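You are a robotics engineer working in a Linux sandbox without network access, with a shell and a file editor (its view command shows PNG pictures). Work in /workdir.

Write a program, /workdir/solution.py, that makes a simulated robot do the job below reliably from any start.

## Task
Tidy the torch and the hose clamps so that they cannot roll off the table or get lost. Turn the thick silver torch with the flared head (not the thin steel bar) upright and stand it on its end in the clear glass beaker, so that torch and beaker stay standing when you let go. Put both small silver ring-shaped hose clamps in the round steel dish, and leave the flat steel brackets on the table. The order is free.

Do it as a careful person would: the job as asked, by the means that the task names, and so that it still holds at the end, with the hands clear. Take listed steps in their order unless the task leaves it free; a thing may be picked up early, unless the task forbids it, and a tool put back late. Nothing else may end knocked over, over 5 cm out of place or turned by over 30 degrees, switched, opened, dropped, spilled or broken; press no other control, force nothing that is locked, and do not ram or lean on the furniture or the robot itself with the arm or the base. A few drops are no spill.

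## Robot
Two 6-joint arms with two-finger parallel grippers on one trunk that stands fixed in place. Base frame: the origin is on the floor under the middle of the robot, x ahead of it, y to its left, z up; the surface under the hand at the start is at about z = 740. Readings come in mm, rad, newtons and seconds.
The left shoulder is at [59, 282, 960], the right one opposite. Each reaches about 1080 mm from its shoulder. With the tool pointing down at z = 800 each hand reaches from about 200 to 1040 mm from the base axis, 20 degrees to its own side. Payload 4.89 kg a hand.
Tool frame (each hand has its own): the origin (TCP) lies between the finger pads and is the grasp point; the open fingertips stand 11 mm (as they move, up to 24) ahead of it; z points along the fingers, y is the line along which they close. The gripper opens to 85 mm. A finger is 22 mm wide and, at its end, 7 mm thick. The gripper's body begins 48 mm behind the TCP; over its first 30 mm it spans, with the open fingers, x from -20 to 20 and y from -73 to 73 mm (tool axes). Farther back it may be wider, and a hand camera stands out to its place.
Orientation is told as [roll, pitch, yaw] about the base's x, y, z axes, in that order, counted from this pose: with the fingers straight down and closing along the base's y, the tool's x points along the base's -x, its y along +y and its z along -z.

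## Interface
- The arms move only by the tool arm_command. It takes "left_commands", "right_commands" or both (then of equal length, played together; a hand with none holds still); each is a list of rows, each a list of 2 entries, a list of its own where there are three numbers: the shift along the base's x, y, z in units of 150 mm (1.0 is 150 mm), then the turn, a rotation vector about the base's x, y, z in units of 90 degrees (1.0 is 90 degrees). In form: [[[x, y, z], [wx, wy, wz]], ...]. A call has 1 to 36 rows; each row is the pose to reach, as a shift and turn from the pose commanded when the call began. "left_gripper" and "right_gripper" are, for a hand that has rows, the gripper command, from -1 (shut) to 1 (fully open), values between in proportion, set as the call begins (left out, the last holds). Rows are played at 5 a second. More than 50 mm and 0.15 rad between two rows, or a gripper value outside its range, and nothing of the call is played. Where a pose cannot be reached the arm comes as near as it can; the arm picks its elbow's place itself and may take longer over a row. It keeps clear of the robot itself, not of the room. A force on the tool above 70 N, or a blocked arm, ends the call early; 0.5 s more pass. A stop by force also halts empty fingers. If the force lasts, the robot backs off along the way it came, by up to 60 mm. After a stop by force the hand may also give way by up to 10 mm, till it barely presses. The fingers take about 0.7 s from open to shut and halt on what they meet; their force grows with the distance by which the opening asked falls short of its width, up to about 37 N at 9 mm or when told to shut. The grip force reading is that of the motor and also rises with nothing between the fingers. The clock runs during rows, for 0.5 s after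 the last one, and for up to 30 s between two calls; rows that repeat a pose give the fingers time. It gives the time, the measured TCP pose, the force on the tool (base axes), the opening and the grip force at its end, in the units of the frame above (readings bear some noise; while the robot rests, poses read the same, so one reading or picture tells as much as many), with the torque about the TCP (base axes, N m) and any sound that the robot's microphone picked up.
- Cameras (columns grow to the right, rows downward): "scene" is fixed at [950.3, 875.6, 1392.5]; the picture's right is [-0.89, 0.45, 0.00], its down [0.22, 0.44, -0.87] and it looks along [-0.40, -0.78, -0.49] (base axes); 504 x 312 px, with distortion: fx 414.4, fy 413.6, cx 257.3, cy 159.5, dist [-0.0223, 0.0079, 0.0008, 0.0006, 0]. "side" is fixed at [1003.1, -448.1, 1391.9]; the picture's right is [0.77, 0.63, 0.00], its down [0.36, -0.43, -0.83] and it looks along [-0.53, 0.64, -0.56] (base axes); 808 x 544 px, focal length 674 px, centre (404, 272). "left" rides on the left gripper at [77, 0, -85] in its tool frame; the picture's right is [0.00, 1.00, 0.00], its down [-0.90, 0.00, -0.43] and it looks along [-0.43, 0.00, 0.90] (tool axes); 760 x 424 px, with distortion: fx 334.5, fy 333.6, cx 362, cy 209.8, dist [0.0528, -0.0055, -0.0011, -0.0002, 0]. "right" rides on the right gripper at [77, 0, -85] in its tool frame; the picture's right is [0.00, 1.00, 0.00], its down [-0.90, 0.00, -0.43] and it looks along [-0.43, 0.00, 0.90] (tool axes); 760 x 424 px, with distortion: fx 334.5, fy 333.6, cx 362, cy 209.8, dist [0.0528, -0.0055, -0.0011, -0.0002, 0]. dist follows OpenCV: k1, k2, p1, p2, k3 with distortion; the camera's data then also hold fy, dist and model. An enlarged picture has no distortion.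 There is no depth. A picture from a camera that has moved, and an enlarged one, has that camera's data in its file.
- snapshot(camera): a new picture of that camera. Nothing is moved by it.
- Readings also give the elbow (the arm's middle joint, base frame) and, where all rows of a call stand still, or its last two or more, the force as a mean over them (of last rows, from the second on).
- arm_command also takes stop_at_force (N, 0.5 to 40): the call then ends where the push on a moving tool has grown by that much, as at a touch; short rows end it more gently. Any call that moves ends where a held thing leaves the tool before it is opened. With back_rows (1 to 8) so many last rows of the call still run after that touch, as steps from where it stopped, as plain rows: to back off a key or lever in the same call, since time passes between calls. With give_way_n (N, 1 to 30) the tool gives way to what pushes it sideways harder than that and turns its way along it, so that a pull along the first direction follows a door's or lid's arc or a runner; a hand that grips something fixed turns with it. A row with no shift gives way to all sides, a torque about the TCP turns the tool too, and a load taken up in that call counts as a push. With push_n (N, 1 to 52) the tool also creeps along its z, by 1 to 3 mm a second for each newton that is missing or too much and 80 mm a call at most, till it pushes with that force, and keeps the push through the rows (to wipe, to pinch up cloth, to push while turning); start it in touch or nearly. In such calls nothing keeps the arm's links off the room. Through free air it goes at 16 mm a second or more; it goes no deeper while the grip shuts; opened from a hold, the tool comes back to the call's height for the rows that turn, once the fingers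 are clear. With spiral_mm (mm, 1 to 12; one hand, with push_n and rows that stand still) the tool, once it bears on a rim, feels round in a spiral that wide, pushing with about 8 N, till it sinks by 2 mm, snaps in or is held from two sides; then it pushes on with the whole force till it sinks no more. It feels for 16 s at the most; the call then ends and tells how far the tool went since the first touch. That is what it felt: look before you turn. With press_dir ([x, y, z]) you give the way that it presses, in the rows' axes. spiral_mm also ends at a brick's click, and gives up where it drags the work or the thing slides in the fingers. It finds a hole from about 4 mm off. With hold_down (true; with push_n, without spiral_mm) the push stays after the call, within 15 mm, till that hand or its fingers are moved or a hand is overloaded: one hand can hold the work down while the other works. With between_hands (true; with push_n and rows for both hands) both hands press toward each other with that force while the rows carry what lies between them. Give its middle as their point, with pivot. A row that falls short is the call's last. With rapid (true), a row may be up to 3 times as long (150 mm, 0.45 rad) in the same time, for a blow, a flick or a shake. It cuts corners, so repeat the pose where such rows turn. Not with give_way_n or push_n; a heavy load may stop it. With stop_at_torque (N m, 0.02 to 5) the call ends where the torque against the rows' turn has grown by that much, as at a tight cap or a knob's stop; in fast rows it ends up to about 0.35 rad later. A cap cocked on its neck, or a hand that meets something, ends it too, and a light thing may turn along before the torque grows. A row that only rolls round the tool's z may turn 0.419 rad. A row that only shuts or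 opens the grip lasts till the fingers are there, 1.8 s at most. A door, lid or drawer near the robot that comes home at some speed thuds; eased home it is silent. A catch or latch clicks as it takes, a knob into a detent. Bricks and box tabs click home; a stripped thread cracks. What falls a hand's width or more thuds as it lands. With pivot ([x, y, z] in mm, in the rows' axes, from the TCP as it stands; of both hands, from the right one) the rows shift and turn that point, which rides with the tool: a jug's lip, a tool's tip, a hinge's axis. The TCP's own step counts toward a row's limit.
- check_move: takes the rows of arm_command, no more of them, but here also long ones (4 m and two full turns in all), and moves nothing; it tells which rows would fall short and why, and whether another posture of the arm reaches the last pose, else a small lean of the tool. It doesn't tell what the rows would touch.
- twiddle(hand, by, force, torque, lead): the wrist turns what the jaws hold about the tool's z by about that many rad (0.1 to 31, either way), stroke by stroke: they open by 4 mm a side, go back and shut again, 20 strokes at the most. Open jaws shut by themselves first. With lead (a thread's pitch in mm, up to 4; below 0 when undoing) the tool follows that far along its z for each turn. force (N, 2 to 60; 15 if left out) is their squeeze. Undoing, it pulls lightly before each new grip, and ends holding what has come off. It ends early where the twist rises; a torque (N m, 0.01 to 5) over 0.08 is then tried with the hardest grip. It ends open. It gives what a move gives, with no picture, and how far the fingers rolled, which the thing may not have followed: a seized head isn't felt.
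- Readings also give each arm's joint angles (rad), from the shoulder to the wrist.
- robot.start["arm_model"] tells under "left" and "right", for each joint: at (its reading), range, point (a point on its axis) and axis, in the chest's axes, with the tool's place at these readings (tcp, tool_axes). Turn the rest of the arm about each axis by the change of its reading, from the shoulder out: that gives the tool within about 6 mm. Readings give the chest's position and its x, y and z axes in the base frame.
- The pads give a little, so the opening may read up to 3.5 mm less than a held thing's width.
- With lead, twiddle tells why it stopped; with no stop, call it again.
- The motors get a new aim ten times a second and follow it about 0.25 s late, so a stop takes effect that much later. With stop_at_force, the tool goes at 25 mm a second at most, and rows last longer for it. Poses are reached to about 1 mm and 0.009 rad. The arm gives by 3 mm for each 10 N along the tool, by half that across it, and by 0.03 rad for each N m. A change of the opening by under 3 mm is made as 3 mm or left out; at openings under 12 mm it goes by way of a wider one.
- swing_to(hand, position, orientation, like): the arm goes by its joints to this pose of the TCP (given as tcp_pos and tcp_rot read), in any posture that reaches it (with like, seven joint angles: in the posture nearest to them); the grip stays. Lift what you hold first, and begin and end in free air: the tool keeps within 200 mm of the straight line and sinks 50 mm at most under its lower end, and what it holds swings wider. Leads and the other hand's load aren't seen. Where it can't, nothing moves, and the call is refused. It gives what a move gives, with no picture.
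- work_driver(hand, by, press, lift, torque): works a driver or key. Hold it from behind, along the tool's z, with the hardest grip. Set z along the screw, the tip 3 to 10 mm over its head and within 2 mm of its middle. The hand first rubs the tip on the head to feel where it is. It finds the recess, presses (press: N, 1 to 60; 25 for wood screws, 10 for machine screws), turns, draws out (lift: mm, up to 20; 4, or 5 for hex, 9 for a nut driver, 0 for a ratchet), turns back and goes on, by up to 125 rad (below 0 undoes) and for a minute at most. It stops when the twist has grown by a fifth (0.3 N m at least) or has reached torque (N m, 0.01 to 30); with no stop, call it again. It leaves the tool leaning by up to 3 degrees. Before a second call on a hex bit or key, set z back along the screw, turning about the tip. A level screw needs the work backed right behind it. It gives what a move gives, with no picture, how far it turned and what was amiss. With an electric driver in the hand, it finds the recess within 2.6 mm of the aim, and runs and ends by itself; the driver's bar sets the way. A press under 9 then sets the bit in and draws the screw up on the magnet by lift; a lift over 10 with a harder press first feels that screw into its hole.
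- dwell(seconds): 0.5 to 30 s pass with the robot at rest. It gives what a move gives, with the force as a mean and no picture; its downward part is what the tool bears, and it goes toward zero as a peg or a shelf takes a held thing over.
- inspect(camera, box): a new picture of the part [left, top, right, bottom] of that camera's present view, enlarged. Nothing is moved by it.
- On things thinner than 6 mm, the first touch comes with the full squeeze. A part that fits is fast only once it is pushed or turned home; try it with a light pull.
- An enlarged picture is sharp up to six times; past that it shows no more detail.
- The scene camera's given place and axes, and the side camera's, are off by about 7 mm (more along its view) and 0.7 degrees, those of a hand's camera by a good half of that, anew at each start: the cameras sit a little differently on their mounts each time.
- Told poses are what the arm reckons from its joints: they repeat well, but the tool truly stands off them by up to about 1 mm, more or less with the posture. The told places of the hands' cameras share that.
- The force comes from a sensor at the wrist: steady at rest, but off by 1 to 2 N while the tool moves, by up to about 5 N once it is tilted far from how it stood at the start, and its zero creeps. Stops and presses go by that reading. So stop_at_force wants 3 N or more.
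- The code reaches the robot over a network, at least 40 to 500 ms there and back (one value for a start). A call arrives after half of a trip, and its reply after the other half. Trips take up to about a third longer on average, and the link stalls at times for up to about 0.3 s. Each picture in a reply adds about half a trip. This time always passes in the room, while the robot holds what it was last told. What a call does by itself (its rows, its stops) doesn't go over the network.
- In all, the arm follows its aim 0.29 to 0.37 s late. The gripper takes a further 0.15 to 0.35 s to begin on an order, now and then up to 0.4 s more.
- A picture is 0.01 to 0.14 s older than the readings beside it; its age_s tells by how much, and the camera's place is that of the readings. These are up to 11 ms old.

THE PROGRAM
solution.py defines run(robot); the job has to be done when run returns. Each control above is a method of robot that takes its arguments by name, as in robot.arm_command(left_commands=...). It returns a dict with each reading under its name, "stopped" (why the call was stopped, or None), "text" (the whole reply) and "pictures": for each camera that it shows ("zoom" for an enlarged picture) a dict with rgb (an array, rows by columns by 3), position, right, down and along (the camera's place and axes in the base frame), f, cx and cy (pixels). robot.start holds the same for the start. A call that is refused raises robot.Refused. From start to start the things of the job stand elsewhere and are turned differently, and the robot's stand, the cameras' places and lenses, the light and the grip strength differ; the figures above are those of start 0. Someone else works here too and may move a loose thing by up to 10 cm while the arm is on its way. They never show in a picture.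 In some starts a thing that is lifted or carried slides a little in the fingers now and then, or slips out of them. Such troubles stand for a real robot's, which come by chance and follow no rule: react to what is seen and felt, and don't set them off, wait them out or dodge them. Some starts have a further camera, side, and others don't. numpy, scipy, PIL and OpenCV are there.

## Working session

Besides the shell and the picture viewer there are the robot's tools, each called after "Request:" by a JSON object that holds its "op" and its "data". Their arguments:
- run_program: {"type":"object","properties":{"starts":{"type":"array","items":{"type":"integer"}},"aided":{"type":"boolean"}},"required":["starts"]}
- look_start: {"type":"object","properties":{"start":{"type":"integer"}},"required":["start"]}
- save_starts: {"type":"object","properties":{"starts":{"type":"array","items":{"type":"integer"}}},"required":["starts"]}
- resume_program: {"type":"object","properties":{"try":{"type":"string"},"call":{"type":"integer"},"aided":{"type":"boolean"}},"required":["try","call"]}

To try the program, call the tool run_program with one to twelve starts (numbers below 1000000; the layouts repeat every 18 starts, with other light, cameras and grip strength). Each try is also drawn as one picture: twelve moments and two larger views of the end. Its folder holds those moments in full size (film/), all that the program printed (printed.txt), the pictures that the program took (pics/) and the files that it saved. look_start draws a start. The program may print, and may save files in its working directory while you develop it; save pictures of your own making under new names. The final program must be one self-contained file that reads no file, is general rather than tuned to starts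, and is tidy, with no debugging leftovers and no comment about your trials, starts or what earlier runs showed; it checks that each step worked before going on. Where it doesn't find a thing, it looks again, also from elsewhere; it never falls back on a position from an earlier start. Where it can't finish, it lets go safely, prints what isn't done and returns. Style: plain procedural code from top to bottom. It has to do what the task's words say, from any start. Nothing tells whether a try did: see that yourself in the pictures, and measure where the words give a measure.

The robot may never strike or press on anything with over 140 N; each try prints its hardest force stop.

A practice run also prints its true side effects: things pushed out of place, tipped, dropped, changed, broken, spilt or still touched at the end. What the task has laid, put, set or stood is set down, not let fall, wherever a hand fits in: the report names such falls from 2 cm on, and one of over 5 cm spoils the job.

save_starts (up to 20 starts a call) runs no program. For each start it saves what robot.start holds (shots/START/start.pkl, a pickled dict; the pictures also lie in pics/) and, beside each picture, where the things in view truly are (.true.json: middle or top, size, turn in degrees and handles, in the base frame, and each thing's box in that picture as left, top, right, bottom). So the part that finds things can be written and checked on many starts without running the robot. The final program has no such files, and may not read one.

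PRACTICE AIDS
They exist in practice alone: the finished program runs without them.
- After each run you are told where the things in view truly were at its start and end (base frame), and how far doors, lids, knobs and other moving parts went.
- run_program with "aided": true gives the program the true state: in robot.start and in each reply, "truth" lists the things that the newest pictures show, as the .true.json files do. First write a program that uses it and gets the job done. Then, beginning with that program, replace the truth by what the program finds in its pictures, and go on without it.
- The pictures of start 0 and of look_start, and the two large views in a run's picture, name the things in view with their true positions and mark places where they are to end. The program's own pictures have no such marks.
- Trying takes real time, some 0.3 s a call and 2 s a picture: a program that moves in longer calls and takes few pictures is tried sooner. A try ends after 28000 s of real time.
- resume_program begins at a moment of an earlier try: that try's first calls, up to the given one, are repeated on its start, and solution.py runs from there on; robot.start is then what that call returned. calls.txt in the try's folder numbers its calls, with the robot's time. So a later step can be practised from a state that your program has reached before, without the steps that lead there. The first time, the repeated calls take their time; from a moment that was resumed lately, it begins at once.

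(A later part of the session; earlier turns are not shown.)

Request:
{"op": "run_program", "data": {"starts": [600000,601801,603602,605403,607204,609005,610806,612607,614408], "aided": false}}

```text
start 600000: the program ran to its end; ended at 283 s after 137 calls; force stops 0; side effects: none; picture: runs/026_start600000/film.png
truly, at the start (base frame, mm): torch middle [573.0, -164.0, 762.0], turned -34.0 degrees; measuring beaker middle [477.0, -596.0, 787.0], turned 113.0 degrees; hose clamp middle [869.0, 304.0, 750.0], turned -90.0 degrees; parts dish middle [473.0, 91.0, 761.0], turned 20.0 degrees; hose clamp middle [899.0, 239.0, 750.0], turned -90.0 degrees; cut-off brake middle [768.0, -358.0, 756.0], turned -90.0 degrees; plus key middle [716.0, 296.0, 785.0], slid to -0.0 (shut 0.0, open 2.0); cut-off lever middle [820.0, -431.0, 750.0], turned to -0.0 degrees (shut 0.0, open 26.0); power key middle [703.0, 294.0, 771.0], slid to -0.0 (shut 0.0, open 2.0); minus key middle [690.0, 292.0, 757.0], slid to -0.0 (shut 0.0, open 2.0); handlebar display middle [733.0, 269.0, 767.0], turned -90.0 degrees; brake lead middle [884.0, -363.0, 742.0]; zip slider middle [758.0, 163.0, 765.0], slid to 0.0 (shut 0.0, open 197.0); extension bar middle [500.0, -52.0, 749.0], turned 0.0 degrees; display lead middle [723.0, 389.0, 752.0]
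truly, at the end (base frame, mm): torch middle [475.0, -595.0, 826.0], turned 70.0 degrees; measuring beaker middle [477.0, -596.0, 787.0], turned 113.0 degrees; hose clamp middle [457.0, 65.0, 760.0], turned -99.0 degrees; parts dish middle [473.0, 91.0, 761.0], turned 20.0 degrees; hose clamp middle [478.0, 115.0, 760.0], turned -92.0 degrees
truly, parts that move: plus key slides from 0 (shut) to 2 (open) mm: -0 at the start, -0 to -0 on the way, -0 at the end; cut-off lever turns from 0 (shut) to 26 (open) degrees: -0 at the start, -0 to -0 on the way, -0 at the end; power key slides from 0 (shut) to 2 (open) mm: -0 at the start, -0 to -0 on the way, -0 at the end; minus key slides from 0 (shut) to 2 (open) mm: -0 at the start, -0 to -0 on the way, -0 at the end; zip slider slides from 0 (shut) to 197 (open) mm: 0 at the start, 0 to 0 on the way, 0 at the end; throttle grip turns from 0 (shut) to 65 (open) degrees: -0 at the start, -0 to -0 on the way, -0 at the end; left clamp screw turns from 0 (shut) to 360 (open) degrees: 0 at the start, 0 to 0.4 on the way, 0.4 at the end; case lid turns from 0 (shut) to 170 (open) degrees: -0 at the start, -0 to -0 on the way, -0 at the end
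Done: both hose clamps lie in the dish and the torch stands in the beaker.

start 601801: the program ran to its end; ended at 366 s after 164 calls; force stops 0; side effects: none; picture: runs/026_start601801/film.png
truly, at the start (base frame, mm): torch middle [554.0, 76.0, 762.0], turned 171.0 degrees; measuring beaker middle [542.0, -58.0, 787.0], turned -32.0 degrees; hose clamp middle [819.0, 304.0, 750.0], turned -90.0 degrees; parts dish middle [468.0, 648.0, 761.0], turned 110.0 degrees; hose clamp middle [849.0, 239.0, 750.0], turned -90.0 degrees; display plug middle [675.0, 746.0, 744.0], turned 180.0 degrees; display lead middle [673.0, 389.0, 752.0]; plus key middle [666.0, 296.0, 785.0], slid to -0.0 (shut 0.0, open 2.0); power key middle [653.0, 294.0, 771.0], slid to -0.0 (shut 0.0, open 2.0); throttle grip middle [755.0, 381.0, 760.0], turned to -0.0 degrees (shut 0.0, open 65.0); throttle lead middle [814.0, 602.0, 744.0]; extension bar middle [450.0, 293.0, 749.0], turned 0.0 degrees; minus key middle [640.0, 292.0, 757.0], slid to -0.0 (shut 0.0, open 2.0)
truly, at the end (base frame, mm): torch middle [545.0, -60.0, 826.0], turned 9.0 degrees; measuring beaker middle [542.0, -58.0, 787.0], turned -32.0 degrees; hose clamp middle [446.0, 625.0, 760.0], turned -110.0 degrees; parts dish middle [468.0, 648.0, 761.0], turned 110.0 degrees; hose clamp middle [475.0, 671.0, 760.0], turned -91.0 degrees; left clamp screw middle [434.0, 610.0, 760.0], turned to 0.4 degrees (shut 0.0, open 360.0); left clamp band middle [466.0, 621.0, 760.0], turned to 0.0 degrees (shut 0.0, open 15.0); right clamp screw middle [468.0, 653.0, 760.0], turned to 0.4 degrees (shut 0.0, open 360.0); extension bar middle [450.0, 293.0, 749.0], turned 0.0 degrees; right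 clamp band middle [495.0, 674.0, 760.0], turned to 0.0 degrees (shut 0.0, open 15.0); plus key middle [666.0, 296.0, 785.0], slid to -0.0 (shut 0.0, open 2.0); display lead middle [673.0, 389.0, 752.0]; power key middle [653.0, 294.0, 771.0], slid to -0.0 (shut 0.0, open 2.0); minus key middle [640.0, 292.0, 757.0], slid to -0.0 (shut 0.0, open 2.0)
truly, parts that move: plus key slides from 0 (shut) to 2 (open) mm: -0 at the start, -0 to -0 on the way, -0 at the end; power key slides from 0 (shut) to 2 (open) mm: -0 at the start, -0 to -0 on the way, -0 at the end; throttle grip turns from 0 (shut) to 65 (open) degrees: -0 at the start, -0 to -0 on the way, -0 at the end; minus key slides from 0 (shut) to 2 (open) mm: -0 at the start, -0 to -0 on the way, -0 at the end; zip slider slides from 0 (shut) to 197 (open) mm: 0 at the start, 0 to 0 on the way, 0 at the end; left clamp screw turns from 0 (shut) to 360 (open) degrees: 0 at the start, 0 to 0.4 on the way, 0.4 at the end; case lid turns from 0 (shut) to 170 (open) degrees: -0 at the start, -0 to -0 on the way, -0 at the end; left clamp band turns from 0 (shut) to 15 (open) degrees: -0 at the start, -0 to -0 on the way, 0 at the end
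Done: both hose clamps lie in the dish and the torch stands in the beaker.

start 603602: the program ran to its end; ended at 261 s after 128 calls; force stops 0; side effects: none; picture: runs/026_start603602/film.png
truly, at the start (base frame, mm): torch middle [583.0, 62.0, 762.0], turned 66.0 degrees; measuring beaker middle [526.0, -305.0, 787.0], turned 98.0 degrees; hose clamp middle [869.0, 254.0, 750.0], turned -90.0 degrees; parts dish middle [526.0, 486.0, 761.0], turned 132.0 degrees; hose clamp middle [899.0, 189.0, 750.0], turned -90.0 degrees; plus key middle [716.0, 246.0, 785.0], slid to -0.0 (shut 0.0, open 2.0); display lead middle [723.0, 339.0, 752.0]; power key middle [703.0, 244.0, 771.0], slid to -0.0 (shut 0.0, open 2.0); extension bar middle [500.0, 241.0, 749.0], turned 0.0 degrees; minus key middle [690.0, 243.0, 757.0], slid to -0.0 (shut 0.0, open 2.0); handlebar display middle [733.0, 219.0, 767.0], turned -90.0 degrees; throttle grip middle [804.0, 331.0, 760.0], turned to -0.0 degrees (shut 0.0, open 65.0)
truly, at the end (base frame, mm): torch middle [526.0, -303.0, 826.0], turned -62.0 degrees; measuring beaker middle [526.0, -305.0, 787.0], turned 98.0 degrees; hose clamp middle [510.0, 458.0, 760.0], turned -94.0 degrees; parts dish middle [526.0, 486.0, 761.0], turned 133.0 degrees; hose clamp middle [532.0, 510.0, 760.0], turned -92.0 degrees; left clamp screw middle [502.0, 440.0, 760.0], turned to 0.4 degrees (shut 0.0, open 360.0); left clamp band middle [531.0, 460.0, 760.0], turned to 0.0 degrees (shut 0.0, open 15.0); right clamp band middle [553.0, 512.0, 760.0], turned to 0.0 degrees (shut 0.0, open 15.0); extension bar middle [500.0, 241.0, 749.0], turned 0.0 degrees
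truly, parts that move: plus key slides from 0 (shut) to 2 (open) mm: -0 at the start, -0 to -0 on the way, -0 at the end; power key slides from 0 (shut) to 2 (open) mm: -0 at the start, -0 to -0 on the way, -0 at the end; minus key slides from 0 (shut) to 2 (open) mm: -0 at the start, -0 to -0 on the way, -0 at the end; throttle grip turns from 0 (shut) to 65 (open) degrees: -0 at the start, -0 to -0 on the way, -0 at the end; zip slider slides from 0 (shut) to 197 (open) mm: 0 at the start, 0 to 0 on the way, 0 at the end; left clamp screw turns from 0 (shut) to 360 (open) degrees: 0 at the start, 0 to 0.4 on the way, 0.4 at the end; left clamp band turns from 0 (shut) to 15 (open) degrees: -0 at the start, -0 to -0 on the way, 0 at the end; right clamp screw turns from 0 (shut) to 360 (open) degrees: -0 at the start, -0 to 0.4 on the way, 0.4 at the end
Done: both hose clamps lie in the dish and the torch stands in the beaker.

start 605403: the program ran to its end; ended at 251 s after 121 calls; force stops 0; side effects: none; picture: runs/026_start605403/film.png
truly, at the start (base frame, mm): torch middle [492.0, 52.0, 762.0], turned 133.0 degrees; measuring beaker middle [498.0, -109.0, 787.0], turned -161.0 degrees; hose clamp middle [869.0, 204.0, 750.0], turned -90.0 degrees; parts dish middle [480.0, 476.0, 761.0], turned 116.0 degrees; hose clamp middle [899.0, 139.0, 750.0], turned -90.0 degrees; display lead middle [723.0, 289.0, 752.0]; throttle grip middle [804.0, 281.0, 760.0], turned to -0.0 degrees (shut 0.0, open 65.0); plus key middle [716.0, 196.0, 785.0], slid to -0.0 (shut 0.0, open 2.0); throttle lead middle [864.0, 503.0, 744.0]; power key middle [703.0, 194.0, 771.0], slid to -0.0 (shut 0.0, open 2.0); display plug middle [725.0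, 646.0, 744.0], turned 180.0 degrees; minus key middle [690.0, 193.0, 757.0], slid to -0.0 (shut 0.0, open 2.0); twist throttle middle [880.0, 285.0, 761.0], turned -78.0 degrees; handlebar display middle [733.0, 169.0, 767.0], turned -90.0 degrees; extension bar middle [500.0, 218.0, 749.0], turned 0.0 degrees; zip slider middle [758.0, 63.0, 765.0], slid to 0.0 (shut 0.0, open 197.0)
truly, at the end (base frame, mm): torch middle [495.0, -110.0, 826.0], turned -36.0 degrees; measuring beaker middle [498.0, -109.0, 787.0], turned -161.0 degrees; hose clamp middle [465.0, 448.0, 760.0], turned -96.0 degrees; parts dish middle [480.0, 476.0, 761.0], turned 116.0 degrees; hose clamp middle [487.0, 500.0, 760.0], turned -95.0 degrees; left clamp screw middle [457.0, 430.0, 760.0], turned to 0.4 degrees (shut 0.0, open 360.0); right clamp screw middle [479.0, 482.0, 760.0], turned to 0.4 degrees (shut 0.0, open 360.0); left clamp band middle [485.0, 449.0, 760.0], turned to 0.0 degrees (shut 0.0, open 15.0); right clamp band middle [508.0, 502.0, 760.0], turned to 0.0 degrees (shut 0.0, open 15.0); extension bar middle [500.0, 218.0, 749.0], turned 0.0 degrees
truly, parts that move: throttle grip turns from 0 (shut) to 65 (open) degrees: -0 at the start, -0 to -0 on the way, -0 at the end; plus key slides from 0 (shut) to 2 (open) mm: -0 at the start, -0 to -0 on the way, -0 at the end; power key slides from 0 (shut) to 2 (open) mm: -0 at the start, -0 to -0 on the way, -0 at the end; minus key slides from 0 (shut) to 2 (open) mm: -0 at the start, -0 to -0 on the way, -0 at the end; zip slider slides from 0 (shut) to 197 (open) mm: 0 at the start, 0 to 0 on the way, 0 at the end; left clamp screw turns from 0 (shut) to 360 (open) degrees: 0 at the start, 0 to 0.4 on the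 way, 0.4 at the end; left clamp band turns from 0 (shut) to 15 (open) degrees: -0 at the start, -0 to -0 on the way, 0 at the end; cut-off lever turns from 0 (shut) to 26 (open) degrees: -0 at the start, -0 to -0 on the way, -0 at the end
Done: both hose clamps lie in the dish and the torch stands in the beaker.

start 607204: the program ran to its end; ended at 269 s after 122 calls; force stops 0; side effects: none; picture: runs/026_start607204/film.png
truly, at the start (base frame, mm): torch middle [638.0, 48.0, 762.0], turned 106.0 degrees; measuring beaker middle [475.0, -132.0, 787.0], turned 88.0 degrees; hose clamp middle [869.0, 254.0, 750.0], turned -90.0 degrees; parts dish middle [512.0, 407.0, 761.0], turned -36.0 degrees; hose clamp middle [899.0, 189.0, 750.0], turned -90.0 degrees; display lead middle [723.0, 339.0, 752.0]; plus key middle [716.0, 246.0, 785.0], slid to -0.0 (shut 0.0, open 2.0); power key middle [703.0, 244.0, 771.0], slid to -0.0 (shut 0.0, open 2.0); minus key middle [690.0, 243.0, 757.0], slid to -0.0 (shut 0.0, open 2.0); handlebar display middle [733.0, 219.0, 767.0], turned -90.0 degrees; throttle grip middle [804.0, 331.0, 760.0], turned to -0.0 degrees (shut 0.0, open 65.0); extension bar middle [500.0, 140.0, 749.0], turned 0.0 degrees; twist throttle middle [880.0, 335.0, 761.0], turned -78.0 degrees
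truly, at the end (base frame, mm): torch middle [475.0, -130.0, 826.0], turned -80.0 degrees; measuring beaker middle [475.0, -132.0, 787.0], turned 88.0 degrees; hose clamp middle [489.0, 383.0, 760.0], turned -111.0 degrees; parts dish middle [512.0, 407.0, 761.0], turned -36.0 degrees; hose clamp middle [518.0, 431.0, 760.0], turned -95.0 degrees; right clamp screw middle [509.0, 413.0, 760.0], turned to 0.3 degrees (shut 0.0, open 360.0); left clamp screw middle [477.0, 368.0, 760.0], turned to 0.3 degrees (shut 0.0, open 360.0); right clamp band middle [538.0, 432.0, 760.0], turned to 0.0 degrees (shut 0.0, open 15.0); left clamp band middle [509.0, 379.0, 760.0], turned to 0.0 degrees (shut 0.0, open 15.0)
truly, parts that move: plus key slides from 0 (shut) to 2 (open) mm: -0 at the start, -0 to -0 on the way, -0 at the end; power key slides from 0 (shut) to 2 (open) mm: -0 at the start, -0 to -0 on the way, -0 at the end; minus key slides from 0 (shut) to 2 (open) mm: -0 at the start, -0 to -0 on the way, -0 at the end; throttle grip turns from 0 (shut) to 65 (open) degrees: -0 at the start, -0 to -0 on the way, -0 at the end; zip slider slides from 0 (shut) to 197 (open) mm: 0 at the start, 0 to 0 on the way, 0 at the end; left clamp screw turns from 0 (shut) to 360 (open) degrees: 0 at the start, 0 to 0.3 on the way, 0.3 at the end; left clamp band turns from 0 (shut) to 15 (open) degrees: -0 at the start, -0 to -0 on the way, 0 at the end; right clamp screw turns from 0 (shut) to 360 (open) degrees: -0 at the start, -0 to 0.3 on the way, 0.3 at the end
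Done: both hose clamps lie in the dish and the torch stands in the beaker.

start 609005: the program ran to its end; ended at 242 s after 127 calls; force stops 0; side effects: none; picture: runs/026_start609005/film.png
truly, at the start (base frame, mm): torch middle [593.0, -33.0, 762.0], turned 141.0 degrees; measuring beaker middle [396.0, -208.0, 787.0], turned 154.0 degrees; hose clamp middle [869.0, 304.0, 750.0], turned -90.0 degrees; parts dish middle [528.0, 560.0, 761.0], turned 109.0 degrees; hose clamp middle [899.0, 239.0, 750.0], turned -90.0 degrees; extension bar middle [500.0, 221.0, 749.0], turned 0.0 degrees; plus key middle [716.0, 296.0, 785.0], slid to -0.0 (shut 0.0, open 2.0); power key middle [703.0, 294.0, 771.0], slid to -0.0 (shut 0.0, open 2.0); minus key middle [690.0, 292.0, 757.0], slid to -0.0 (shut 0.0, open 2.0); handlebar display middle [733.0, 269.0, 767.0], turned -90.0 degrees; display lead middle [723.0, 389.0, 752.0]; zip slider middle [758.0, 163.0, 765.0], slid to 0.0 (shut 0.0, open 197.0); case lid middle [868.0, 88.0, 780.0], turned to -0.0 degrees (shut 0.0, open 170.0); throttle grip middle [805.0, 381.0, 760.0], turned to -0.0 degrees (shut 0.0, open 65.0); cut-off brake middle [768.0, -358.0, 756.0], turned -90.0 degrees
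truly, at the end (base frame, mm): torch middle [394.0, -207.0, 826.0], turned -80.0 degrees; measuring beaker middle [396.0, -208.0, 787.0], turned 154.0 degrees; hose clamp middle [514.0, 532.0, 760.0], turned -100.0 degrees; parts dish middle [528.0, 560.0, 761.0], turned 109.0 degrees; hose clamp middle [535.0, 584.0, 760.0], turned -90.0 degrees; left clamp screw middle [504.0, 515.0, 760.0], turned to 0.3 degrees (shut 0.0, open 360.0); left clamp band middle [534.0, 532.0, 760.0], turned to 0.0 degrees (shut 0.0, open 15.0); right clamp screw middle [528.0, 566.0, 760.0], turned to 0.3 degrees (shut 0.0, open 360.0); right clamp band middle [555.0, 587.0, 760.0], turned to 0.0 degrees (shut 0.0, open 15.0); extension bar middle [500.0, 221.0, 749.0], turned 0.0 degrees
truly, parts that move: plus key slides from 0 (shut) to 2 (open) mm: -0 at the start, -0 to -0 on the way, -0 at the end; power key slides from 0 (shut) to 2 (open) mm: -0 at the start, -0 to -0 on the way, -0 at the end; minus key slides from 0 (shut) to 2 (open) mm: -0 at the start, -0 to -0 on the way, -0 at the end; zip slider slides from 0 (shut) to 197 (open) mm: 0 at the start, 0 to 0 on the way, 0 at the end; case lid turns from 0 (shut) to 170 (open) degrees: -0 at the start, -0 to -0 on the way, -0 at the end; throttle grip turns from 0 (shut) to 65 (open) degrees: -0 at the start, -0 to -0 on the way, -0 at the end; left clamp screw turns from 0 (shut) to 360 (open) degrees: 0 at the start, 0 to 0.3 on the way, 0.3 at the end; left clamp band turns from 0 (shut) to 15 (open) degrees: -0 at the start, -0 to -0 on the way, 0 at the end
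Done: both hose clamps lie in the dish and the torch stands in the beaker.

start 610806: the program ran to its end; ended at 233 s after 121 calls; force stops 0; side effects: none; picture: runs/026_start610806/film.png
truly, at the start (base frame, mm): torch middle [648.0, -240.0, 762.0], turned -156.0 degrees; measuring beaker middle [614.0, -485.0, 787.0], turned 40.0 degrees; hose clamp middle [919.0, 204.0, 750.0], turned -90.0 degrees; parts dish middle [518.0, 90.0, 761.0], turned -52.0 degrees; hose clamp middle [949.0, 139.0, 750.0], turned -90.0 degrees; extension bar middle [550.0, -79.0, 749.0], turned 0.0 degrees; plus key middle [766.0, 196.0, 785.0], slid to -0.0 (shut 0.0, open 2.0); power key middle [753.0, 194.0, 771.0], slid to -0.0 (shut 0.0, open 2.0); minus key middle [740.0, 193.0, 757.0], slid to -0.0 (shut 0.0, open 2.0); handlebar display middle [783.0, 169.0, 767.0], turned -90.0 degrees; zip slider middle [808.0, 63.0, 765.0], slid to 0.0 (shut 0.0, open 197.0)
truly, at the end (base frame, mm): torch middle [616.0, -484.0, 826.0], turned 99.0 degrees; measuring beaker middle [614.0, -485.0, 787.0], turned 40.0 degrees; hose clamp middle [517.0, 116.0, 760.0], turned -86.0 degrees; parts dish middle [518.0, 90.0, 761.0], turned -52.0 degrees; hose clamp middle [503.0, 60.0, 760.0], turned -66.0 degrees
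truly, parts that move: plus key slides from 0 (shut) to 2 (open) mm: -0 at the start, -0 to -0 on the way, -0 at the end; power key slides from 0 (shut) to 2 (open) mm: -0 at the start, -0 to -0 on the way, -0 at the end; minus key slides from 0 (shut) to 2 (open) mm: -0 at the start, -0 to -0 on the way, -0 at the end; zip slider slides from 0 (shut) to 197 (open) mm: 0 at the start, 0 to 0 on the way, 0 at the end; throttle grip turns from 0 (shut) to 65 (open) degrees: -0 at the start, -0 to -0 on the way, -0 at the end; left clamp band turns from 0 (shut) to 15 (open) degrees: -0 at the start, -0 to -0 on the way, 0 at the end; left clamp screw turns from 0 (shut) to 360 (open) degrees: 0 at the start, 0 to 0.3 on the way, 0.3 at the end; cut-off lever turns from 0 (shut) to 26 (open) degrees: -0 at the start, -0 to -0 on the way, -0 at the end
Done: both hose clamps lie in the dish and the torch stands in the beaker.

start 612607: the program ran to its end; ended at 248 s after 123 calls; force stops 0; side effects: none; picture: runs/026_start612607/film.png
truly, at the start (base frame, mm): torch middle [623.0, -160.0, 762.0], turned 115.0 degrees; measuring beaker middle [449.0, -227.0, 787.0], turned -145.0 degrees; hose clamp middle [869.0, 304.0, 750.0], turned -90.0 degrees; parts dish middle [499.0, 412.0, 761.0], turned 13.0 degrees; hose clamp middle [899.0, 239.0, 750.0], turned -90.0 degrees; plus key middle [716.0, 296.0, 785.0], slid to -0.0 (shut 0.0, open 2.0); power key middle [703.0, 294.0, 771.0], slid to -0.0 (shut 0.0, open 2.0); minus key middle [690.0, 293.0, 757.0], slid to -0.0 (shut 0.0, open 2.0); handlebar display middle [733.0, 269.0, 767.0], turned -90.0 degrees; display lead middle [723.0, 389.0, 752.0]; throttle grip middle [804.0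, 381.0, 760.0], turned to -0.0 degrees (shut 0.0, open 65.0); zip slider middle [758.0, 163.0, 765.0], slid to 0.0 (shut 0.0, open 197.0); extension bar middle [440.0, 140.0, 749.0], turned 0.0 degrees; left clamp screw middle [863.0, 286.0, 750.0], turned to 0.0 degrees (shut 0.0, open 360.0); twist throttle middle [880.0, 385.0, 761.0], turned -78.0 degrees; torque arm middle [878.0, 315.0, 742.0], turned -90.0 degrees
truly, at the end (base frame, mm): torch middle [445.0, -227.0, 826.0], turned -81.0 degrees; measuring beaker middle [449.0, -227.0, 787.0], turned -145.0 degrees; hose clamp middle [483.0, 384.0, 760.0], turned -99.0 degrees; parts dish middle [499.0, 412.0, 761.0], turned 13.0 degrees; hose clamp middle [505.0, 436.0, 760.0], turned -91.0 degrees; right clamp screw middle [497.0, 418.0, 760.0], turned to 0.3 degrees (shut 0.0, open 360.0); right clamp band middle [525.0, 439.0, 760.0], turned to 0.0 degrees (shut 0.0, open 15.0); left clamp screw middle [473.0, 367.0, 760.0], turned to 0.3 degrees (shut 0.0, open 360.0); left clamp band middle [503.0, 384.0, 760.0], turned to 0.0 degrees (shut 0.0, open 15.0)
truly, parts that move: plus key slides from 0 (shut) to 2 (open) mm: -0 at the start, -0 to -0 on the way, -0 at the end; power key slides from 0 (shut) to 2 (open) mm: -0 at the start, -0 to -0 on the way, -0 at the end; minus key slides from 0 (shut) to 2 (open) mm: -0 at the start, -0 to -0 on the way, -0 at the end; throttle grip turns from 0 (shut) to 65 (open) degrees: -0 at the start, -0 to -0 on the way, -0 at the end; zip slider slides from 0 (shut) to 197 (open) mm: 0 at the start, 0 to 0 on the way, 0 at the end; left clamp screw turns from 0 (shut) to 360 (open) degrees: 0 at the start, 0 to 0.3 on the way, 0.3 at the end; case lid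 turns from 0 (shut) to 170 (open) degrees: -0 at the start, -0 to -0 on the way, -0 at the end; left clamp band turns from 0 (shut) to 15 (open) degrees: -0 at the start, -0 to -0 on the way, 0 at the end
Done: both hose clamps lie in the dish and the torch stands in the beaker.

start 614408: the program ran to its end; ended at 270 s after 124 calls; force stops 0; side effects: none; picture: runs/026_start614408/film.png
truly, at the start (base frame, mm): torch middle [414.0, -16.0, 762.0], turned -38.0 degrees; measuring beaker middle [552.0, -348.0, 787.0], turned -8.0 degrees; hose clamp middle [819.0, 254.0, 750.0], turned -90.0 degrees; parts dish middle [511.0, 409.0, 761.0], turned -98.0 degrees; hose clamp middle [849.0, 189.0, 750.0], turned -90.0 degrees; plus key middle [666.0, 246.0, 785.0], slid to -0.0 (shut 0.0, open 2.0); power key middle [653.0, 244.0, 771.0], slid to -0.0 (shut 0.0, open 2.0); minus key middle [640.0, 242.0, 757.0], slid to -0.0 (shut 0.0, open 2.0); display lead middle [673.0, 339.0, 752.0]; handlebar display middle [683.0, 219.0, 767.0], turned -90.0 degrees; throttle grip middle [755.0, 331.0, 760.0], turned to -0.0 degrees (shut 0.0, open 65.0); extension bar middle [450.0, 147.0, 749.0], turned 0.0 degrees; zip slider middle [708.0, 113.0, 765.0], slid to 0.0 (shut 0.0, open 197.0); twist throttle middle [830.0, 335.0, 761.0], turned -78.0 degrees; left clamp screw middle [813.0, 235.0, 750.0], turned to 0.0 degrees (shut 0.0, open 360.0); torque arm middle [828.0, 265.0, 742.0], turned -90.0 degrees
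truly, at the end (base frame, mm): torch middle [555.0, -347.0, 826.0], turned 113.0 degrees; measuring beaker middle [552.0, -348.0, 787.0], turned -8.0 degrees; hose clamp middle [496.0, 380.0, 760.0], turned -98.0 degrees; parts dish middle [511.0, 409.0, 761.0], turned -98.0 degrees; hose clamp middle [516.0, 433.0, 760.0], turned -93.0 degrees; right clamp screw middle [509.0, 415.0, 760.0], turned to 0.3 degrees (shut 0.0, open 360.0); right clamp band middle [537.0, 435.0, 760.0], turned to 0.0 degrees (shut 0.0, open 15.0); left clamp screw middle [486.0, 362.0, 760.0], turned to 0.3 degrees (shut 0.0, open 360.0); left clamp band middle [516.0, 380.0, 760.0], turned to 0.0 degrees (shut 0.0, open 15.0); display lead middle [673.0, 339.0, 752.0]; plus key middle [666.0, 246.0, 785.0], slid to -0.0 (shut 0.0, open 2.0); power key middle [653.0, 244.0, 771.0], slid to -0.0 (shut 0.0, open 2.0)
truly, parts that move: plus key slides from 0 (shut) to 2 (open) mm: -0 at the start, -0 to -0 on the way, -0 at the end; power key slides from 0 (shut) to 2 (open) mm: -0 at the start, -0 to -0 on the way, -0 at the end; minus key slides from 0 (shut) to 2 (open) mm: -0 at the start, -0 to -0 on the way, -0 at the end; throttle grip turns from 0 (shut) to 65 (open) degrees: -0 at the start, -0 to -0 on the way, -0 at the end; zip slider slides from 0 (shut) to 197 (open) mm: 0 at the start, 0 to 0 on the way, 0 at the end; left clamp screw turns from 0 (shut) to 360 (open) degrees: 0 at the start, 0 to 0.3 on the way, 0.3 at the end; left clamp band turns from 0 (shut) to 15 (open) degrees: -0 at the start, -0 to -0 on the way, 0 at the end; right clamp screw turns from 0 (shut) to 360 (open) degrees: -0 at the start, -0 to 0.3 on the way, 0.3 at the end
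Done: both hose clamps lie in the dish and the torch stands in the beaker.
```

Request:
{"op": "run_program", "data": {"starts": [616209,618010,619811,621612,623413,625214,627015,628816,630617], "aided": false}}

```text
start 616209: the program ran to its end; ended at 276 s after 136 calls; force stops 0; side effects: none; picture: runs/027_start616209/film.png
truly, at the start (base frame, mm): torch middle [484.0, -193.0, 762.0], turned -75.0 degrees; measuring beaker middle [410.0, -368.0, 787.0], turned -16.0 degrees; hose clamp middle [819.0, 254.0, 750.0], turned -90.0 degrees; parts dish middle [395.0, 137.0, 761.0], turned 133.0 degrees; hose clamp middle [849.0, 189.0, 750.0], turned -90.0 degrees; plus key middle [666.0, 246.0, 785.0], slid to -0.0 (shut 0.0, open 2.0); power key middle [653.0, 244.0, 771.0], slid to -0.0 (shut 0.0, open 2.0); handlebar display middle [683.0, 219.0, 767.0], turned -90.0 degrees; minus key middle [640.0, 242.0, 757.0], slid to -0.0 (shut 0.0, open 2.0); zip slider middle [708.0, 113.0, 765.0], slid to 0.0 (shut 0.0, open 197.0); display lead middle [673.0, 339.0, 752.0]; throttle grip middle [755.0, 331.0, 760.0], turned to -0.0 degrees (shut 0.0, open 65.0); cut-off brake middle [718.0, -408.0, 756.0], turned -90.0 degrees
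truly, at the end (base frame, mm): torch middle [413.0, -369.0, 826.0], turned 100.0 degrees; measuring beaker middle [410.0, -368.0, 787.0], turned -16.0 degrees; hose clamp middle [388.0, 107.0, 760.0], turned -86.0 degrees; parts dish middle [395.0, 137.0, 761.0], turned 133.0 degrees; hose clamp middle [395.0, 165.0, 760.0], turned -95.0 degrees; display lead middle [673.0, 339.0, 752.0]; plus key middle [666.0, 246.0, 785.0], slid to -0.0 (shut 0.0, open 2.0); right clamp band middle [415.0, 166.0, 760.0], turned to 0.0 degrees (shut 0.0, open 15.0); power key middle [653.0, 244.0, 771.0], slid to -0.0 (shut 0.0, open 2.0)
truly, parts that move: plus key slides from 0 (shut) to 2 (open) mm: -0 at the start, -0 to -0 on the way, -0 at the end; power key slides from 0 (shut) to 2 (open) mm: -0 at the start, -0 to -0 on the way, -0 at the end; minus key slides from 0 (shut) to 2 (open) mm: -0 at the start, -0 to -0 on the way, -0 at the end; zip slider slides from 0 (shut) to 197 (open) mm: 0 at the start, 0 to 0 on the way, 0 at the end; throttle grip turns from 0 (shut) to 65 (open) degrees: -0 at the start, -0 to -0 on the way, -0 at the end; left clamp screw turns from 0 (shut) to 360 (open) degrees: 0 at the start, 0 to 0.4 on the way, 0.4 at the end; left clamp band turns from 0 (shut) to 15 (open) degrees: -0 at the start, -0 to -0 on the way, 0 at the end; right clamp screw turns from 0 (shut) to 360 (open) degrees: -0 at the start, -0 to 0.4 on the way, 0.4 at the end
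Done: both hose clamps lie in the dish and the torch stands in the beaker.

start 618010: the program ran to its end; ended at 253 s after 123 calls; force stops 0; side effects: none; picture: runs/027_start618010/film.png
truly, at the start (base frame, mm): torch middle [411.0, 62.0, 762.0], turned 104.0 degrees; measuring beaker middle [470.0, -231.0, 787.0], turned 117.0 degrees; hose clamp middle [819.0, 254.0, 750.0], turned -90.0 degrees; parts dish middle [365.0, 427.0, 761.0], turned 11.0 degrees; hose clamp middle [849.0, 189.0, 750.0], turned -90.0 degrees; display lead middle [673.0, 339.0, 752.0]; plus key middle [666.0, 246.0, 785.0], slid to -0.0 (shut 0.0, open 2.0); power key middle [653.0, 244.0, 771.0], slid to -0.0 (shut 0.0, open 2.0); throttle grip middle [754.0, 331.0, 760.0], turned to -0.0 degrees (shut 0.0, open 65.0); minus key middle [640.0, 243.0, 757.0], slid to -0.0 (shut 0.0, open 2.0); display plug middle [675.0, 696.0, 744.0], turned 180.0 degrees; throttle lead middle [814.0, 553.0, 744.0]; handlebar display middle [683.0, 219.0, 767.0], turned -90.0 degrees; twist throttle middle [830.0, 335.0, 761.0], turned -78.0 degrees; extension bar middle [450.0, 201.0, 749.0], turned 0.0 degrees
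truly, at the end (base frame, mm): torch middle [468.0, -229.0, 826.0], turned -81.0 degrees; measuring beaker middle [470.0, -231.0, 787.0], turned 117.0 degrees; hose clamp middle [357.0, 395.0, 760.0], turned -80.0 degrees; parts dish middle [365.0, 427.0, 761.0], turned 11.0 degrees; hose clamp middle [371.0, 452.0, 760.0], turned -94.0 degrees; right clamp band middle [391.0, 454.0, 760.0], turned to 0.0 degrees (shut 0.0, open 15.0); right clamp screw middle [363.0, 434.0, 760.0], turned to 0.4 degrees (shut 0.0, open 360.0); left clamp band middle [376.0, 401.0, 760.0], turned to 0.0 degrees (shut 0.0, open 15.0); extension bar middle [450.0, 201.0, 749.0], turned 0.0 degrees; display lead middle [673.0, 339.0, 752.0]; plus key middle [666.0, 246.0, 785.0], slid to -0.0 (shut 0.0, open 2.0); power key middle [653.0, 244.0, 771.0], slid to -0.0 (shut 0.0, open 2.0)
truly, parts that move: plus key slides from 0 (shut) to 2 (open) mm: -0 at the start, -0 to -0 on the way, -0 at the end; power key slides from 0 (shut) to 2 (open) mm: -0 at the start, -0 to -0 on the way, -0 at the end; throttle grip turns from 0 (shut) to 65 (open) degrees: -0 at the start, -0 to -0 on the way, -0 at the end; minus key slides from 0 (shut) to 2 (open) mm: -0 at the start, -0 to -0 on the way, -0 at the end; zip slider slides from 0 (shut) to 197 (open) mm: 0 at the start, 0 to 0 on the way, 0 at the end; left clamp screw turns from 0 (shut) to 360 (open) degrees: 0 at the start, 0 to 0.4 on the way, 0.4 at the end; left clamp band turns from 0 (shut) to 15 (open) degrees: -0 at the start, -0 to -0 on the way, 0 at the end; right clamp screw turns from 0 (shut) to 360 (open) degrees: -0 at the start, -0 to 0.4 on the way, 0.4 at the end
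Done: both hose clamps lie in the dish and the torch stands in the beaker.

start 619811: the program ran to its end; ended at 270 s after 123 calls; force stops 0; side effects: none; picture: runs/027_start619811/film.png
truly, at the start (base frame, mm): torch middle [461.0, -105.0, 762.0], turned 81.0 degrees; measuring beaker middle [625.0, -276.0, 787.0], turned -132.0 degrees; hose clamp middle [869.0, 254.0, 750.0], turned -90.0 degrees; parts dish middle [422.0, 395.0, 761.0], turned 162.0 degrees; hose clamp middle [899.0, 189.0, 750.0], turned -90.0 degrees; plus key middle [716.0, 246.0, 785.0], slid to -0.0 (shut 0.0, open 2.0); power key middle [703.0, 244.0, 771.0], slid to -0.0 (shut 0.0, open 2.0); extension bar middle [500.0, 60.0, 749.0], turned 0.0 degrees; minus key middle [690.0, 243.0, 757.0], slid to -0.0 (shut 0.0, open 2.0); display lead middle [723.0, 339.0, 752.0]; handlebar display middle [733.0, 219.0, 767.0], turned -90.0 degrees
truly, at the end (base frame, mm): torch middle [624.0, -278.0, 826.0], turned -96.0 degrees; measuring beaker middle [625.0, -276.0, 787.0], turned -132.0 degrees; hose clamp middle [408.0, 369.0, 760.0], turned -99.0 degrees; parts dish middle [422.0, 395.0, 761.0], turned 162.0 degrees; hose clamp middle [430.0, 420.0, 760.0], turned -94.0 degrees; right clamp band middle [450.0, 421.0, 760.0], turned to 0.0 degrees (shut 0.0, open 15.0); left clamp band middle [428.0, 368.0, 760.0], turned to 0.0 degrees (shut 0.0, open 15.0); left clamp screw middle [398.0, 351.0, 760.0], turned to 0.3 degrees (shut 0.0, open 360.0)
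truly, parts that move: plus key slides from 0 (shut) to 2 (open) mm: -0 at the start, -0 to -0 on the way, -0 at the end; power key slides from 0 (shut) to 2 (open) mm: -0 at the start, -0 to -0 on the way, -0 at the end; minus key slides from 0 (shut) to 2 (open) mm: -0 at the start, -0 to -0 on the way, -0 at the end; zip slider slides from 0 (shut) to 197 (open) mm: 0 at the start, 0 to 0 on the way, 0 at the end; throttle grip turns from 0 (shut) to 65 (open) degrees: -0 at the start, -0 to -0 on the way, -0 at the end; left clamp screw turns from 0 (shut) to 360 (open) degrees: 0 at the start, 0 to 0.3 on the way, 0.3 at the end; left clamp band turns from 0 (shut) to 15 (open) degrees: -0 at the start, -0 to -0 on the way, 0 at the end; right clamp screw turns from 0 (shut) to 360 (open) degrees: -0 at the start, -0 to 0.3 on the way, 0.3 at the end
Done: both hose clamps lie in the dish and the torch stands in the beaker.

start 621612: the program ran to its end; ended at 294 s after 154 calls; force stops 0; side effects: none; picture: runs/027_start621612/film.png
truly, at the start (base frame, mm): torch middle [410.0, 0.0, 762.0], turned -134.0 degrees; measuring beaker middle [591.0, 58.0, 787.0], turned -115.0 degrees; hose clamp middle [869.0, 204.0, 750.0], turned -90.0 degrees; parts dish middle [520.0, 365.0, 761.0], turned 143.0 degrees; hose clamp middle [899.0, 139.0, 750.0], turned -90.0 degrees; zip slider middle [758.0, 63.0, 765.0], slid to 0.0 (shut 0.0, open 197.0); display lead middle [723.0, 289.0, 752.0]; display plug middle [725.0, 646.0, 744.0], turned 180.0 degrees; case lid middle [868.0, -12.0, 780.0], turned to -0.0 degrees (shut 0.0, open 170.0); plus key middle [716.0, 196.0, 785.0], slid to -0.0 (shut 0.0, open 2.0); throttle grip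 middle [805.0, 281.0, 760.0], turned to -0.0 degrees (shut 0.0, open 65.0); throttle lead middle [864.0, 502.0, 744.0]; zip case middle [868.0, -12.0, 754.0], turned -78.0 degrees; power key middle [703.0, 194.0, 771.0], slid to -0.0 (shut 0.0, open 2.0)
truly, at the end (base frame, mm): torch middle [590.0, 57.0, 826.0], turned 68.0 degrees; measuring beaker middle [591.0, 58.0, 787.0], turned -115.0 degrees; hose clamp middle [497.0, 342.0, 760.0], turned -110.0 degrees; parts dish middle [520.0, 365.0, 761.0], turned 143.0 degrees; hose clamp middle [526.0, 389.0, 760.0], turned -95.0 degrees; right clamp screw middle [518.0, 371.0, 760.0], turned to 0.3 degrees (shut 0.0, open 360.0); right clamp band middle [547.0, 390.0, 760.0], turned to 0.0 degrees (shut 0.0, open 15.0); left clamp screw middle [485.0, 327.0, 760.0], turned to 0.3 degrees (shut 0.0, open 360.0); left clamp band middle [517.0, 338.0, 760.0], turned to 0.0 degrees (shut 0.0, open 15.0)
truly, parts that move: zip slider slides from 0 (shut) to 197 (open) mm: 0 at the start, 0 to 0 on the way, 0 at the end; case lid turns from 0 (shut) to 170 (open) degrees: -0 at the start, -0 to -0 on the way, -0 at the end; plus key slides from 0 (shut) to 2 (open) mm: -0 at the start, -0 to -0 on the way, -0 at the end; throttle grip turns from 0 (shut) to 65 (open) degrees: -0 at the start, -0 to -0 on the way, -0 at the end; power key slides from 0 (shut) to 2 (open) mm: -0 at the start, -0 to -0 on the way, -0 at the end; minus key slides from 0 (shut) to 2 (open) mm: -0 at the start, -0 to -0 on the way, -0 at the end; left clamp screw turns from 0 (shut) to 360 (open) degrees: 0 at the start, 0 to 0.3 on the way, 0.3 at the end; left clamp band turns from 0 (shut) to 15 (open) degrees: -0 at the start, -0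 to -0 on the way, 0 at the end
Done: both hose clamps lie in the dish and the torch stands in the beaker.

start 623413: the program ran to its end; ended at 285 s after 139 calls; force stops 0; side effects: none; picture: runs/027_start623413/film.png
truly, at the start (base frame, mm): torch middle [603.0, -420.0, 762.0], turned -103.0 degrees; measuring beaker middle [522.0, -611.0, 787.0], turned 43.0 degrees; hose clamp middle [869.0, 204.0, 750.0], turned -90.0 degrees; parts dish middle [480.0, 222.0, 761.0], turned 20.0 degrees; hose clamp middle [899.0, 139.0, 750.0], turned -90.0 degrees; plus key middle [716.0, 196.0, 785.0], slid to -0.0 (shut 0.0, open 2.0); power key middle [703.0, 194.0, 771.0], slid to -0.0 (shut 0.0, open 2.0); minus key middle [690.0, 193.0, 757.0], slid to -0.0 (shut 0.0, open 2.0); cut-off brake middle [768.0, -458.0, 756.0], turned -90.0 degrees; handlebar display middle [733.0, 169.0, 767.0], turned -90.0 degrees
truly, at the end (base frame, mm): torch middle [527.0, -608.0, 826.0], turned 156.0 degrees; measuring beaker middle [522.0, -611.0, 787.0], turned 43.0 degrees; hose clamp middle [458.0, 199.0, 760.0], turned -110.0 degrees; parts dish middle [480.0, 222.0, 761.0], turned 20.0 degrees; hose clamp middle [486.0, 245.0, 760.0], turned -92.0 degrees; right clamp band middle [506.0, 247.0, 760.0], turned to 0.0 degrees (shut 0.0, open 15.0); left clamp band middle [478.0, 195.0, 760.0], turned to 0.0 degrees (shut 0.0, open 15.0); left clamp screw middle [445.0, 184.0, 760.0], turned to 0.4 degrees (shut 0.0, open 360.0)
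truly, parts that move: plus key slides from 0 (shut) to 2 (open) mm: -0 at the start, -0 to -0 on the way, -0 at the end; power key slides from 0 (shut) to 2 (open) mm: -0 at the start, -0 to -0 on the way, -0 at the end; minus key slides from 0 (shut) to 2 (open) mm: -0 at the start, -0 to -0 on the way, -0 at the end; throttle grip turns from 0 (shut) to 65 (open) degrees: -0 at the start, -0 to -0 on the way, -0 at the end; zip slider slides from 0 (shut) to 197 (open) mm: 0 at the start, 0 to 0 on the way, 0 at the end; left clamp screw turns from 0 (shut) to 360 (open) degrees: 0 at the start, 0 to 0.4 on the way, 0.4 at the end; left clamp band turns from 0 (shut) to 15 (open) degrees: -0 at the start, -0 to -0 on the way, 0 at the end; cut-off lever turns from 0 (shut) to 26 (open) degrees: -0 at the start, -0 to -0 on the way, -0 at the end
The right hand lost its load, 105 mm above the table.
Done: both hose clamps lie in the dish and the torch stands in the beaker.

start 625214: the program ran to its end; ended at 296 s after 149 calls; force stops 0; side effects: none; picture: runs/027_start625214/film.png
truly, at the start (base frame, mm): torch middle [494.0, -77.0, 762.0], turned 37.0 degrees; measuring beaker middle [408.0, -215.0, 787.0], turned -54.0 degrees; hose clamp middle [869.0, 254.0, 750.0], turned -90.0 degrees; parts dish middle [508.0, 373.0, 761.0], turned 157.0 degrees; hose clamp middle [899.0, 189.0, 750.0], turned -90.0 degrees; plus key middle [716.0, 246.0, 785.0], slid to -0.0 (shut 0.0, open 2.0); power key middle [703.0, 244.0, 771.0], slid to -0.0 (shut 0.0, open 2.0); minus key middle [690.0, 243.0, 757.0], slid to -0.0 (shut 0.0, open 2.0); handlebar display middle [733.0, 219.0, 767.0], turned -90.0 degrees; display lead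 middle [723.0, 339.0, 752.0]; extension bar middle [435.0, 90.0, 749.0], turned 0.0 degrees
truly, at the end (base frame, mm): torch middle [410.0, -219.0, 826.0], turned 129.0 degrees; measuring beaker middle [408.0, -215.0, 787.0], turned -54.0 degrees; hose clamp middle [486.0, 350.0, 760.0], turned -114.0 degrees; parts dish middle [508.0, 373.0, 761.0], turned 157.0 degrees; hose clamp middle [514.0, 397.0, 760.0], turned -95.0 degrees; right clamp band middle [534.0, 399.0, 760.0], turned to 0.0 degrees (shut 0.0, open 15.0); left clamp screw middle [472.0, 336.0, 760.0], turned to 0.3 degrees (shut 0.0, open 360.0); left clamp band middle [506.0, 345.0, 760.0], turned to 0.0 degrees (shut 0.0, open 15.0)
truly, parts that move: plus key slides from 0 (shut) to 2 (open) mm: -0 at the start, -0 to -0 on the way, -0 at the end; power key slides from 0 (shut) to 2 (open) mm: -0 at the start, -0 to -0 on the way, -0 at the end; minus key slides from 0 (shut) to 2 (open) mm: -0 at the start, -0 to -0 on the way, -0 at the end; zip slider slides from 0 (shut) to 197 (open) mm: 0 at the start, 0 to 0 on the way, 0 at the end; throttle grip turns from 0 (shut) to 65 (open) degrees: -0 at the start, -0 to -0 on the way, -0 at the end; left clamp screw turns from 0 (shut) to 360 (open) degrees: 0 at the start, 0 to 0.3 on the way, 0.3 at the end; left clamp band turns from 0 (shut) to 15 (open) degrees: -0 at the start, -0 to -0 on the way, 0 at the end; right clamp screw turns from 0 (shut) to 360 (open) degrees: -0 at the start, -0 to 0.4 on the way, 0.4 at the end
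Done: both hose clamps lie in the dish and the torch stands in the beaker.

start 627015: the program ran to its end; ended at 245 s after 125 calls; force stops 0; side effects: none; picture: runs/027_start627015/film.png
truly, at the start (base frame, mm): torch middle [459.0, -161.0, 762.0], turned -22.0 degrees; measuring beaker middle [590.0, -281.0, 787.0], turned -82.0 degrees; hose clamp middle [869.0, 254.0, 750.0], turned -90.0 degrees; parts dish middle [521.0, 275.0, 761.0], turned -159.0 degrees; hose clamp middle [899.0, 189.0, 750.0], turned -90.0 degrees; plus key middle [716.0, 246.0, 785.0], slid to -0.0 (shut 0.0, open 2.0); power key middle [703.0, 244.0, 771.0], slid to -0.0 (shut 0.0, open 2.0); minus key middle [690.0, 242.0, 757.0], slid to -0.0 (shut 0.0, open 2.0); display lead middle [723.0, 339.0, 752.0]; handlebar display middle [733.0, 219.0, 767.0], turned -90.0 degrees; throttle grip middle [805.0, 331.0, 760.0], turned to -0.0 degrees (shut 0.0, open 65.0); extension bar middle [500.0, 44.0, 749.0], turned 0.0 degrees; case lid middle [868.0, 38.0, 780.0], turned to -0.0 degrees (shut 0.0, open 170.0); cut-off brake middle [768.0, -408.0, 756.0], turned -90.0 degrees; zip slider middle [758.0, 113.0, 765.0], slid to 0.0 (shut 0.0, open 197.0); twist throttle middle [880.0, 335.0, 761.0], turned -78.0 degrees
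truly, at the end (base frame, mm): torch middle [591.0, -282.0, 826.0], turned 114.0 degrees; measuring beaker middle [590.0, -281.0, 787.0], turned -82.0 degrees; hose clamp middle [499.0, 252.0, 760.0], turned -114.0 degrees; parts dish middle [521.0, 275.0, 761.0], turned -159.0 degrees; hose clamp middle [527.0, 299.0, 760.0], turned -94.0 degrees; right clamp band middle [547.0, 300.0, 760.0], turned to 0.0 degrees (shut 0.0, open 15.0); right clamp screw middle [519.0, 281.0, 760.0], turned to 0.3 degrees (shut 0.0, open 360.0); left clamp screw middle [485.0, 238.0, 760.0], turned to 0.3 degrees (shut 0.0, open 360.0); left clamp band middle [519.0, 247.0, 760.0], turned to 0.0 degrees (shut 0.0, open 15.0)
truly, parts that move: plus key slides from 0 (shut) to 2 (open) mm: -0 at the start, -0 to -0 on the way, -0 at the end; power key slides from 0 (shut) to 2 (open) mm: -0 at the start, -0 to -0 on the way, -0 at the end; minus key slides from 0 (shut) to 2 (open) mm: -0 at the start, -0 to -0 on the way, -0 at the end; throttle grip turns from 0 (shut) to 65 (open) degrees: -0 at the start, -0 to -0 on the way, -0 at the end; case lid turns from 0 (shut) to 170 (open) degrees: -0 at the start, -0 to -0 on the way, -0 at the end; zip slider slides from 0 (shut) to 197 (open) mm: 0 at the start, 0 to 0 on the way, 0 at the end; left clamp screw turns from 0 (shut) to 360 (open) degrees: 0 at the start, 0 to 0.3 on the way, 0.3 at the end; left clamp band turns from 0 (shut) to 15 (open) degrees: -0 at the start, -0 to -0 on the way, 0 at the end
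Done: both hose clamps lie in the dish and the torch stands in the beaker.

start 628816: the program ran to its end; ended at 308 s after 162 calls; force stops 0; side effects: none; picture: runs/027_start628816/film.png
truly, at the start (base frame, mm): torch middle [590.0, -206.0, 762.0], turned 87.0 degrees; measuring beaker middle [434.0, -528.0, 787.0], turned 7.0 degrees; hose clamp middle [919.0, 204.0, 750.0], turned -90.0 degrees; parts dish middle [530.0, 185.0, 761.0], turned 107.0 degrees; hose clamp middle [949.0, 139.0, 750.0], turned -90.0 degrees; plus key middle [766.0, 196.0, 785.0], slid to -0.0 (shut 0.0, open 2.0); power key middle [753.0, 194.0, 771.0], slid to -0.0 (shut 0.0, open 2.0); minus key middle [740.0, 192.0, 757.0], slid to -0.0 (shut 0.0, open 2.0); extension bar middle [550.0, -6.0, 749.0], turned 0.0 degrees; handlebar display middle [783.0, 169.0, 767.0], turned -90.0 degrees; display lead middle [773.0, 289.0, 752.0]
truly, at the end (base frame, mm): torch middle [434.0, -529.0, 826.0], turned -85.0 degrees; measuring beaker middle [434.0, -528.0, 787.0], turned 7.0 degrees; hose clamp middle [530.0, 209.0, 760.0], turned -81.0 degrees; parts dish middle [530.0, 185.0, 761.0], turned 107.0 degrees; hose clamp middle [517.0, 150.0, 760.0], turned -53.0 degrees; left clamp band middle [549.0, 215.0, 760.0], turned to 0.0 degrees (shut 0.0, open 15.0)
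truly, parts that move: plus key slides from 0 (shut) to 2 (open) mm: -0 at the start, -0 to -0 on the way, -0 at the end; power key slides from 0 (shut) to 2 (open) mm: -0 at the start, -0 to -0 on the way, -0 at the end; minus key slides from 0 (shut) to 2 (open) mm: -0 at the start, -0 to -0 on the way, -0 at the end; throttle grip turns from 0 (shut) to 65 (open) degrees: -0 at the start, -0 to -0 on the way, -0 at the end; zip slider slides from 0 (shut) to 197 (open) mm: 0 at the start, 0 to 0 on the way, 0 at the end; left clamp band turns from 0 (shut) to 15 (open) degrees: -0 at the start, -0 to -0 on the way, 0 at the end; left clamp screw turns from 0 (shut) to 360 (open) degrees: 0 at the start, 0 to 0.4 on the way, 0.4 at the end; cut-off lever turns from 0 (shut) to 26 (open) degrees: -0 at the start, -0 to -0 on the way, -0 at the end
The right hand lost its load, 242 mm above the table.
The right hand lost its load, 232 mm above the table.
Done: both hose clamps lie in the dish and the torch stands in the beaker.

start 630617: the program ran to its end; ended at 271 s after 136 calls; force stops 0; side effects: none; picture: runs/027_start630617/film.png
truly, at the start (base frame, mm): torch middle [597.0, -91.0, 762.0], turned 30.0 degrees; measuring beaker middle [610.0, -238.0, 787.0], turned 11.0 degrees; hose clamp middle [869.0, 304.0, 750.0], turned -90.0 degrees; parts dish middle [410.0, 348.0, 761.0], turned 82.0 degrees; hose clamp middle [899.0, 239.0, 750.0], turned -90.0 degrees; extension bar middle [500.0, 207.0, 749.0], turned 0.0 degrees; cut-off brake middle [768.0, -358.0, 756.0], turned -90.0 degrees; plus key middle [716.0, 296.0, 785.0], slid to -0.0 (shut 0.0, open 2.0); power key middle [703.0, 294.0, 771.0], slid to -0.0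 (shut 0.0, open 2.0); minus key middle [690.0, 292.0, 757.0], slid to -0.0 (shut 0.0, open 2.0)
truly, at the end (base frame, mm): torch middle [613.0, -239.0, 826.0], turned -106.0 degrees; measuring beaker middle [610.0, -238.0, 787.0], turned 11.0 degrees; hose clamp middle [397.0, 325.0, 760.0], turned -125.0 degrees; parts dish middle [410.0, 348.0, 761.0], turned 82.0 degrees; hose clamp middle [417.0, 372.0, 760.0], turned -92.0 degrees; right clamp band middle [437.0, 374.0, 760.0], turned to 0.0 degrees (shut 0.0, open 15.0); left clamp band middle [416.0, 317.0, 760.0], turned to 0.0 degrees (shut 0.0, open 15.0); extension bar middle [500.0, 207.0, 749.0], turned 0.0 degrees
truly, parts that move: plus key slides from 0 (shut) to 2 (open) mm: -0 at the start, -0 to -0 on the way, -0 at the end; power key slides from 0 (shut) to 2 (open) mm: -0 at the start, -0 to -0 on the way, -0 at the end; minus key slides from 0 (shut) to 2 (open) mm: -0 at the start, -0 to -0 on the way, -0 at the end; zip slider slides from 0 (shut) to 197 (open) mm: 0 at the start, 0 to 0 on the way, 0 at the end; throttle grip turns from 0 (shut) to 65 (open) degrees: -0 at the start, -0 to -0 on the way, -0 at the end; left clamp screw turns from 0 (shut) to 360 (open) degrees: 0 at the start, 0 to 0.3 on the way, 0.3 at the end; case lid turns from 0 (shut) to 170 (open) degrees: -0 at the start, -0 to -0 on the way, -0 at the end; left clamp band turns from 0 (shut) to 15 (open) degrees: -0 at the start, -0 to -0 on the way, 0 at the end
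The left hand lost its load, 78 mm above the table.
Done: both hose clamps lie in the dish and the torch stands in the beaker.
```

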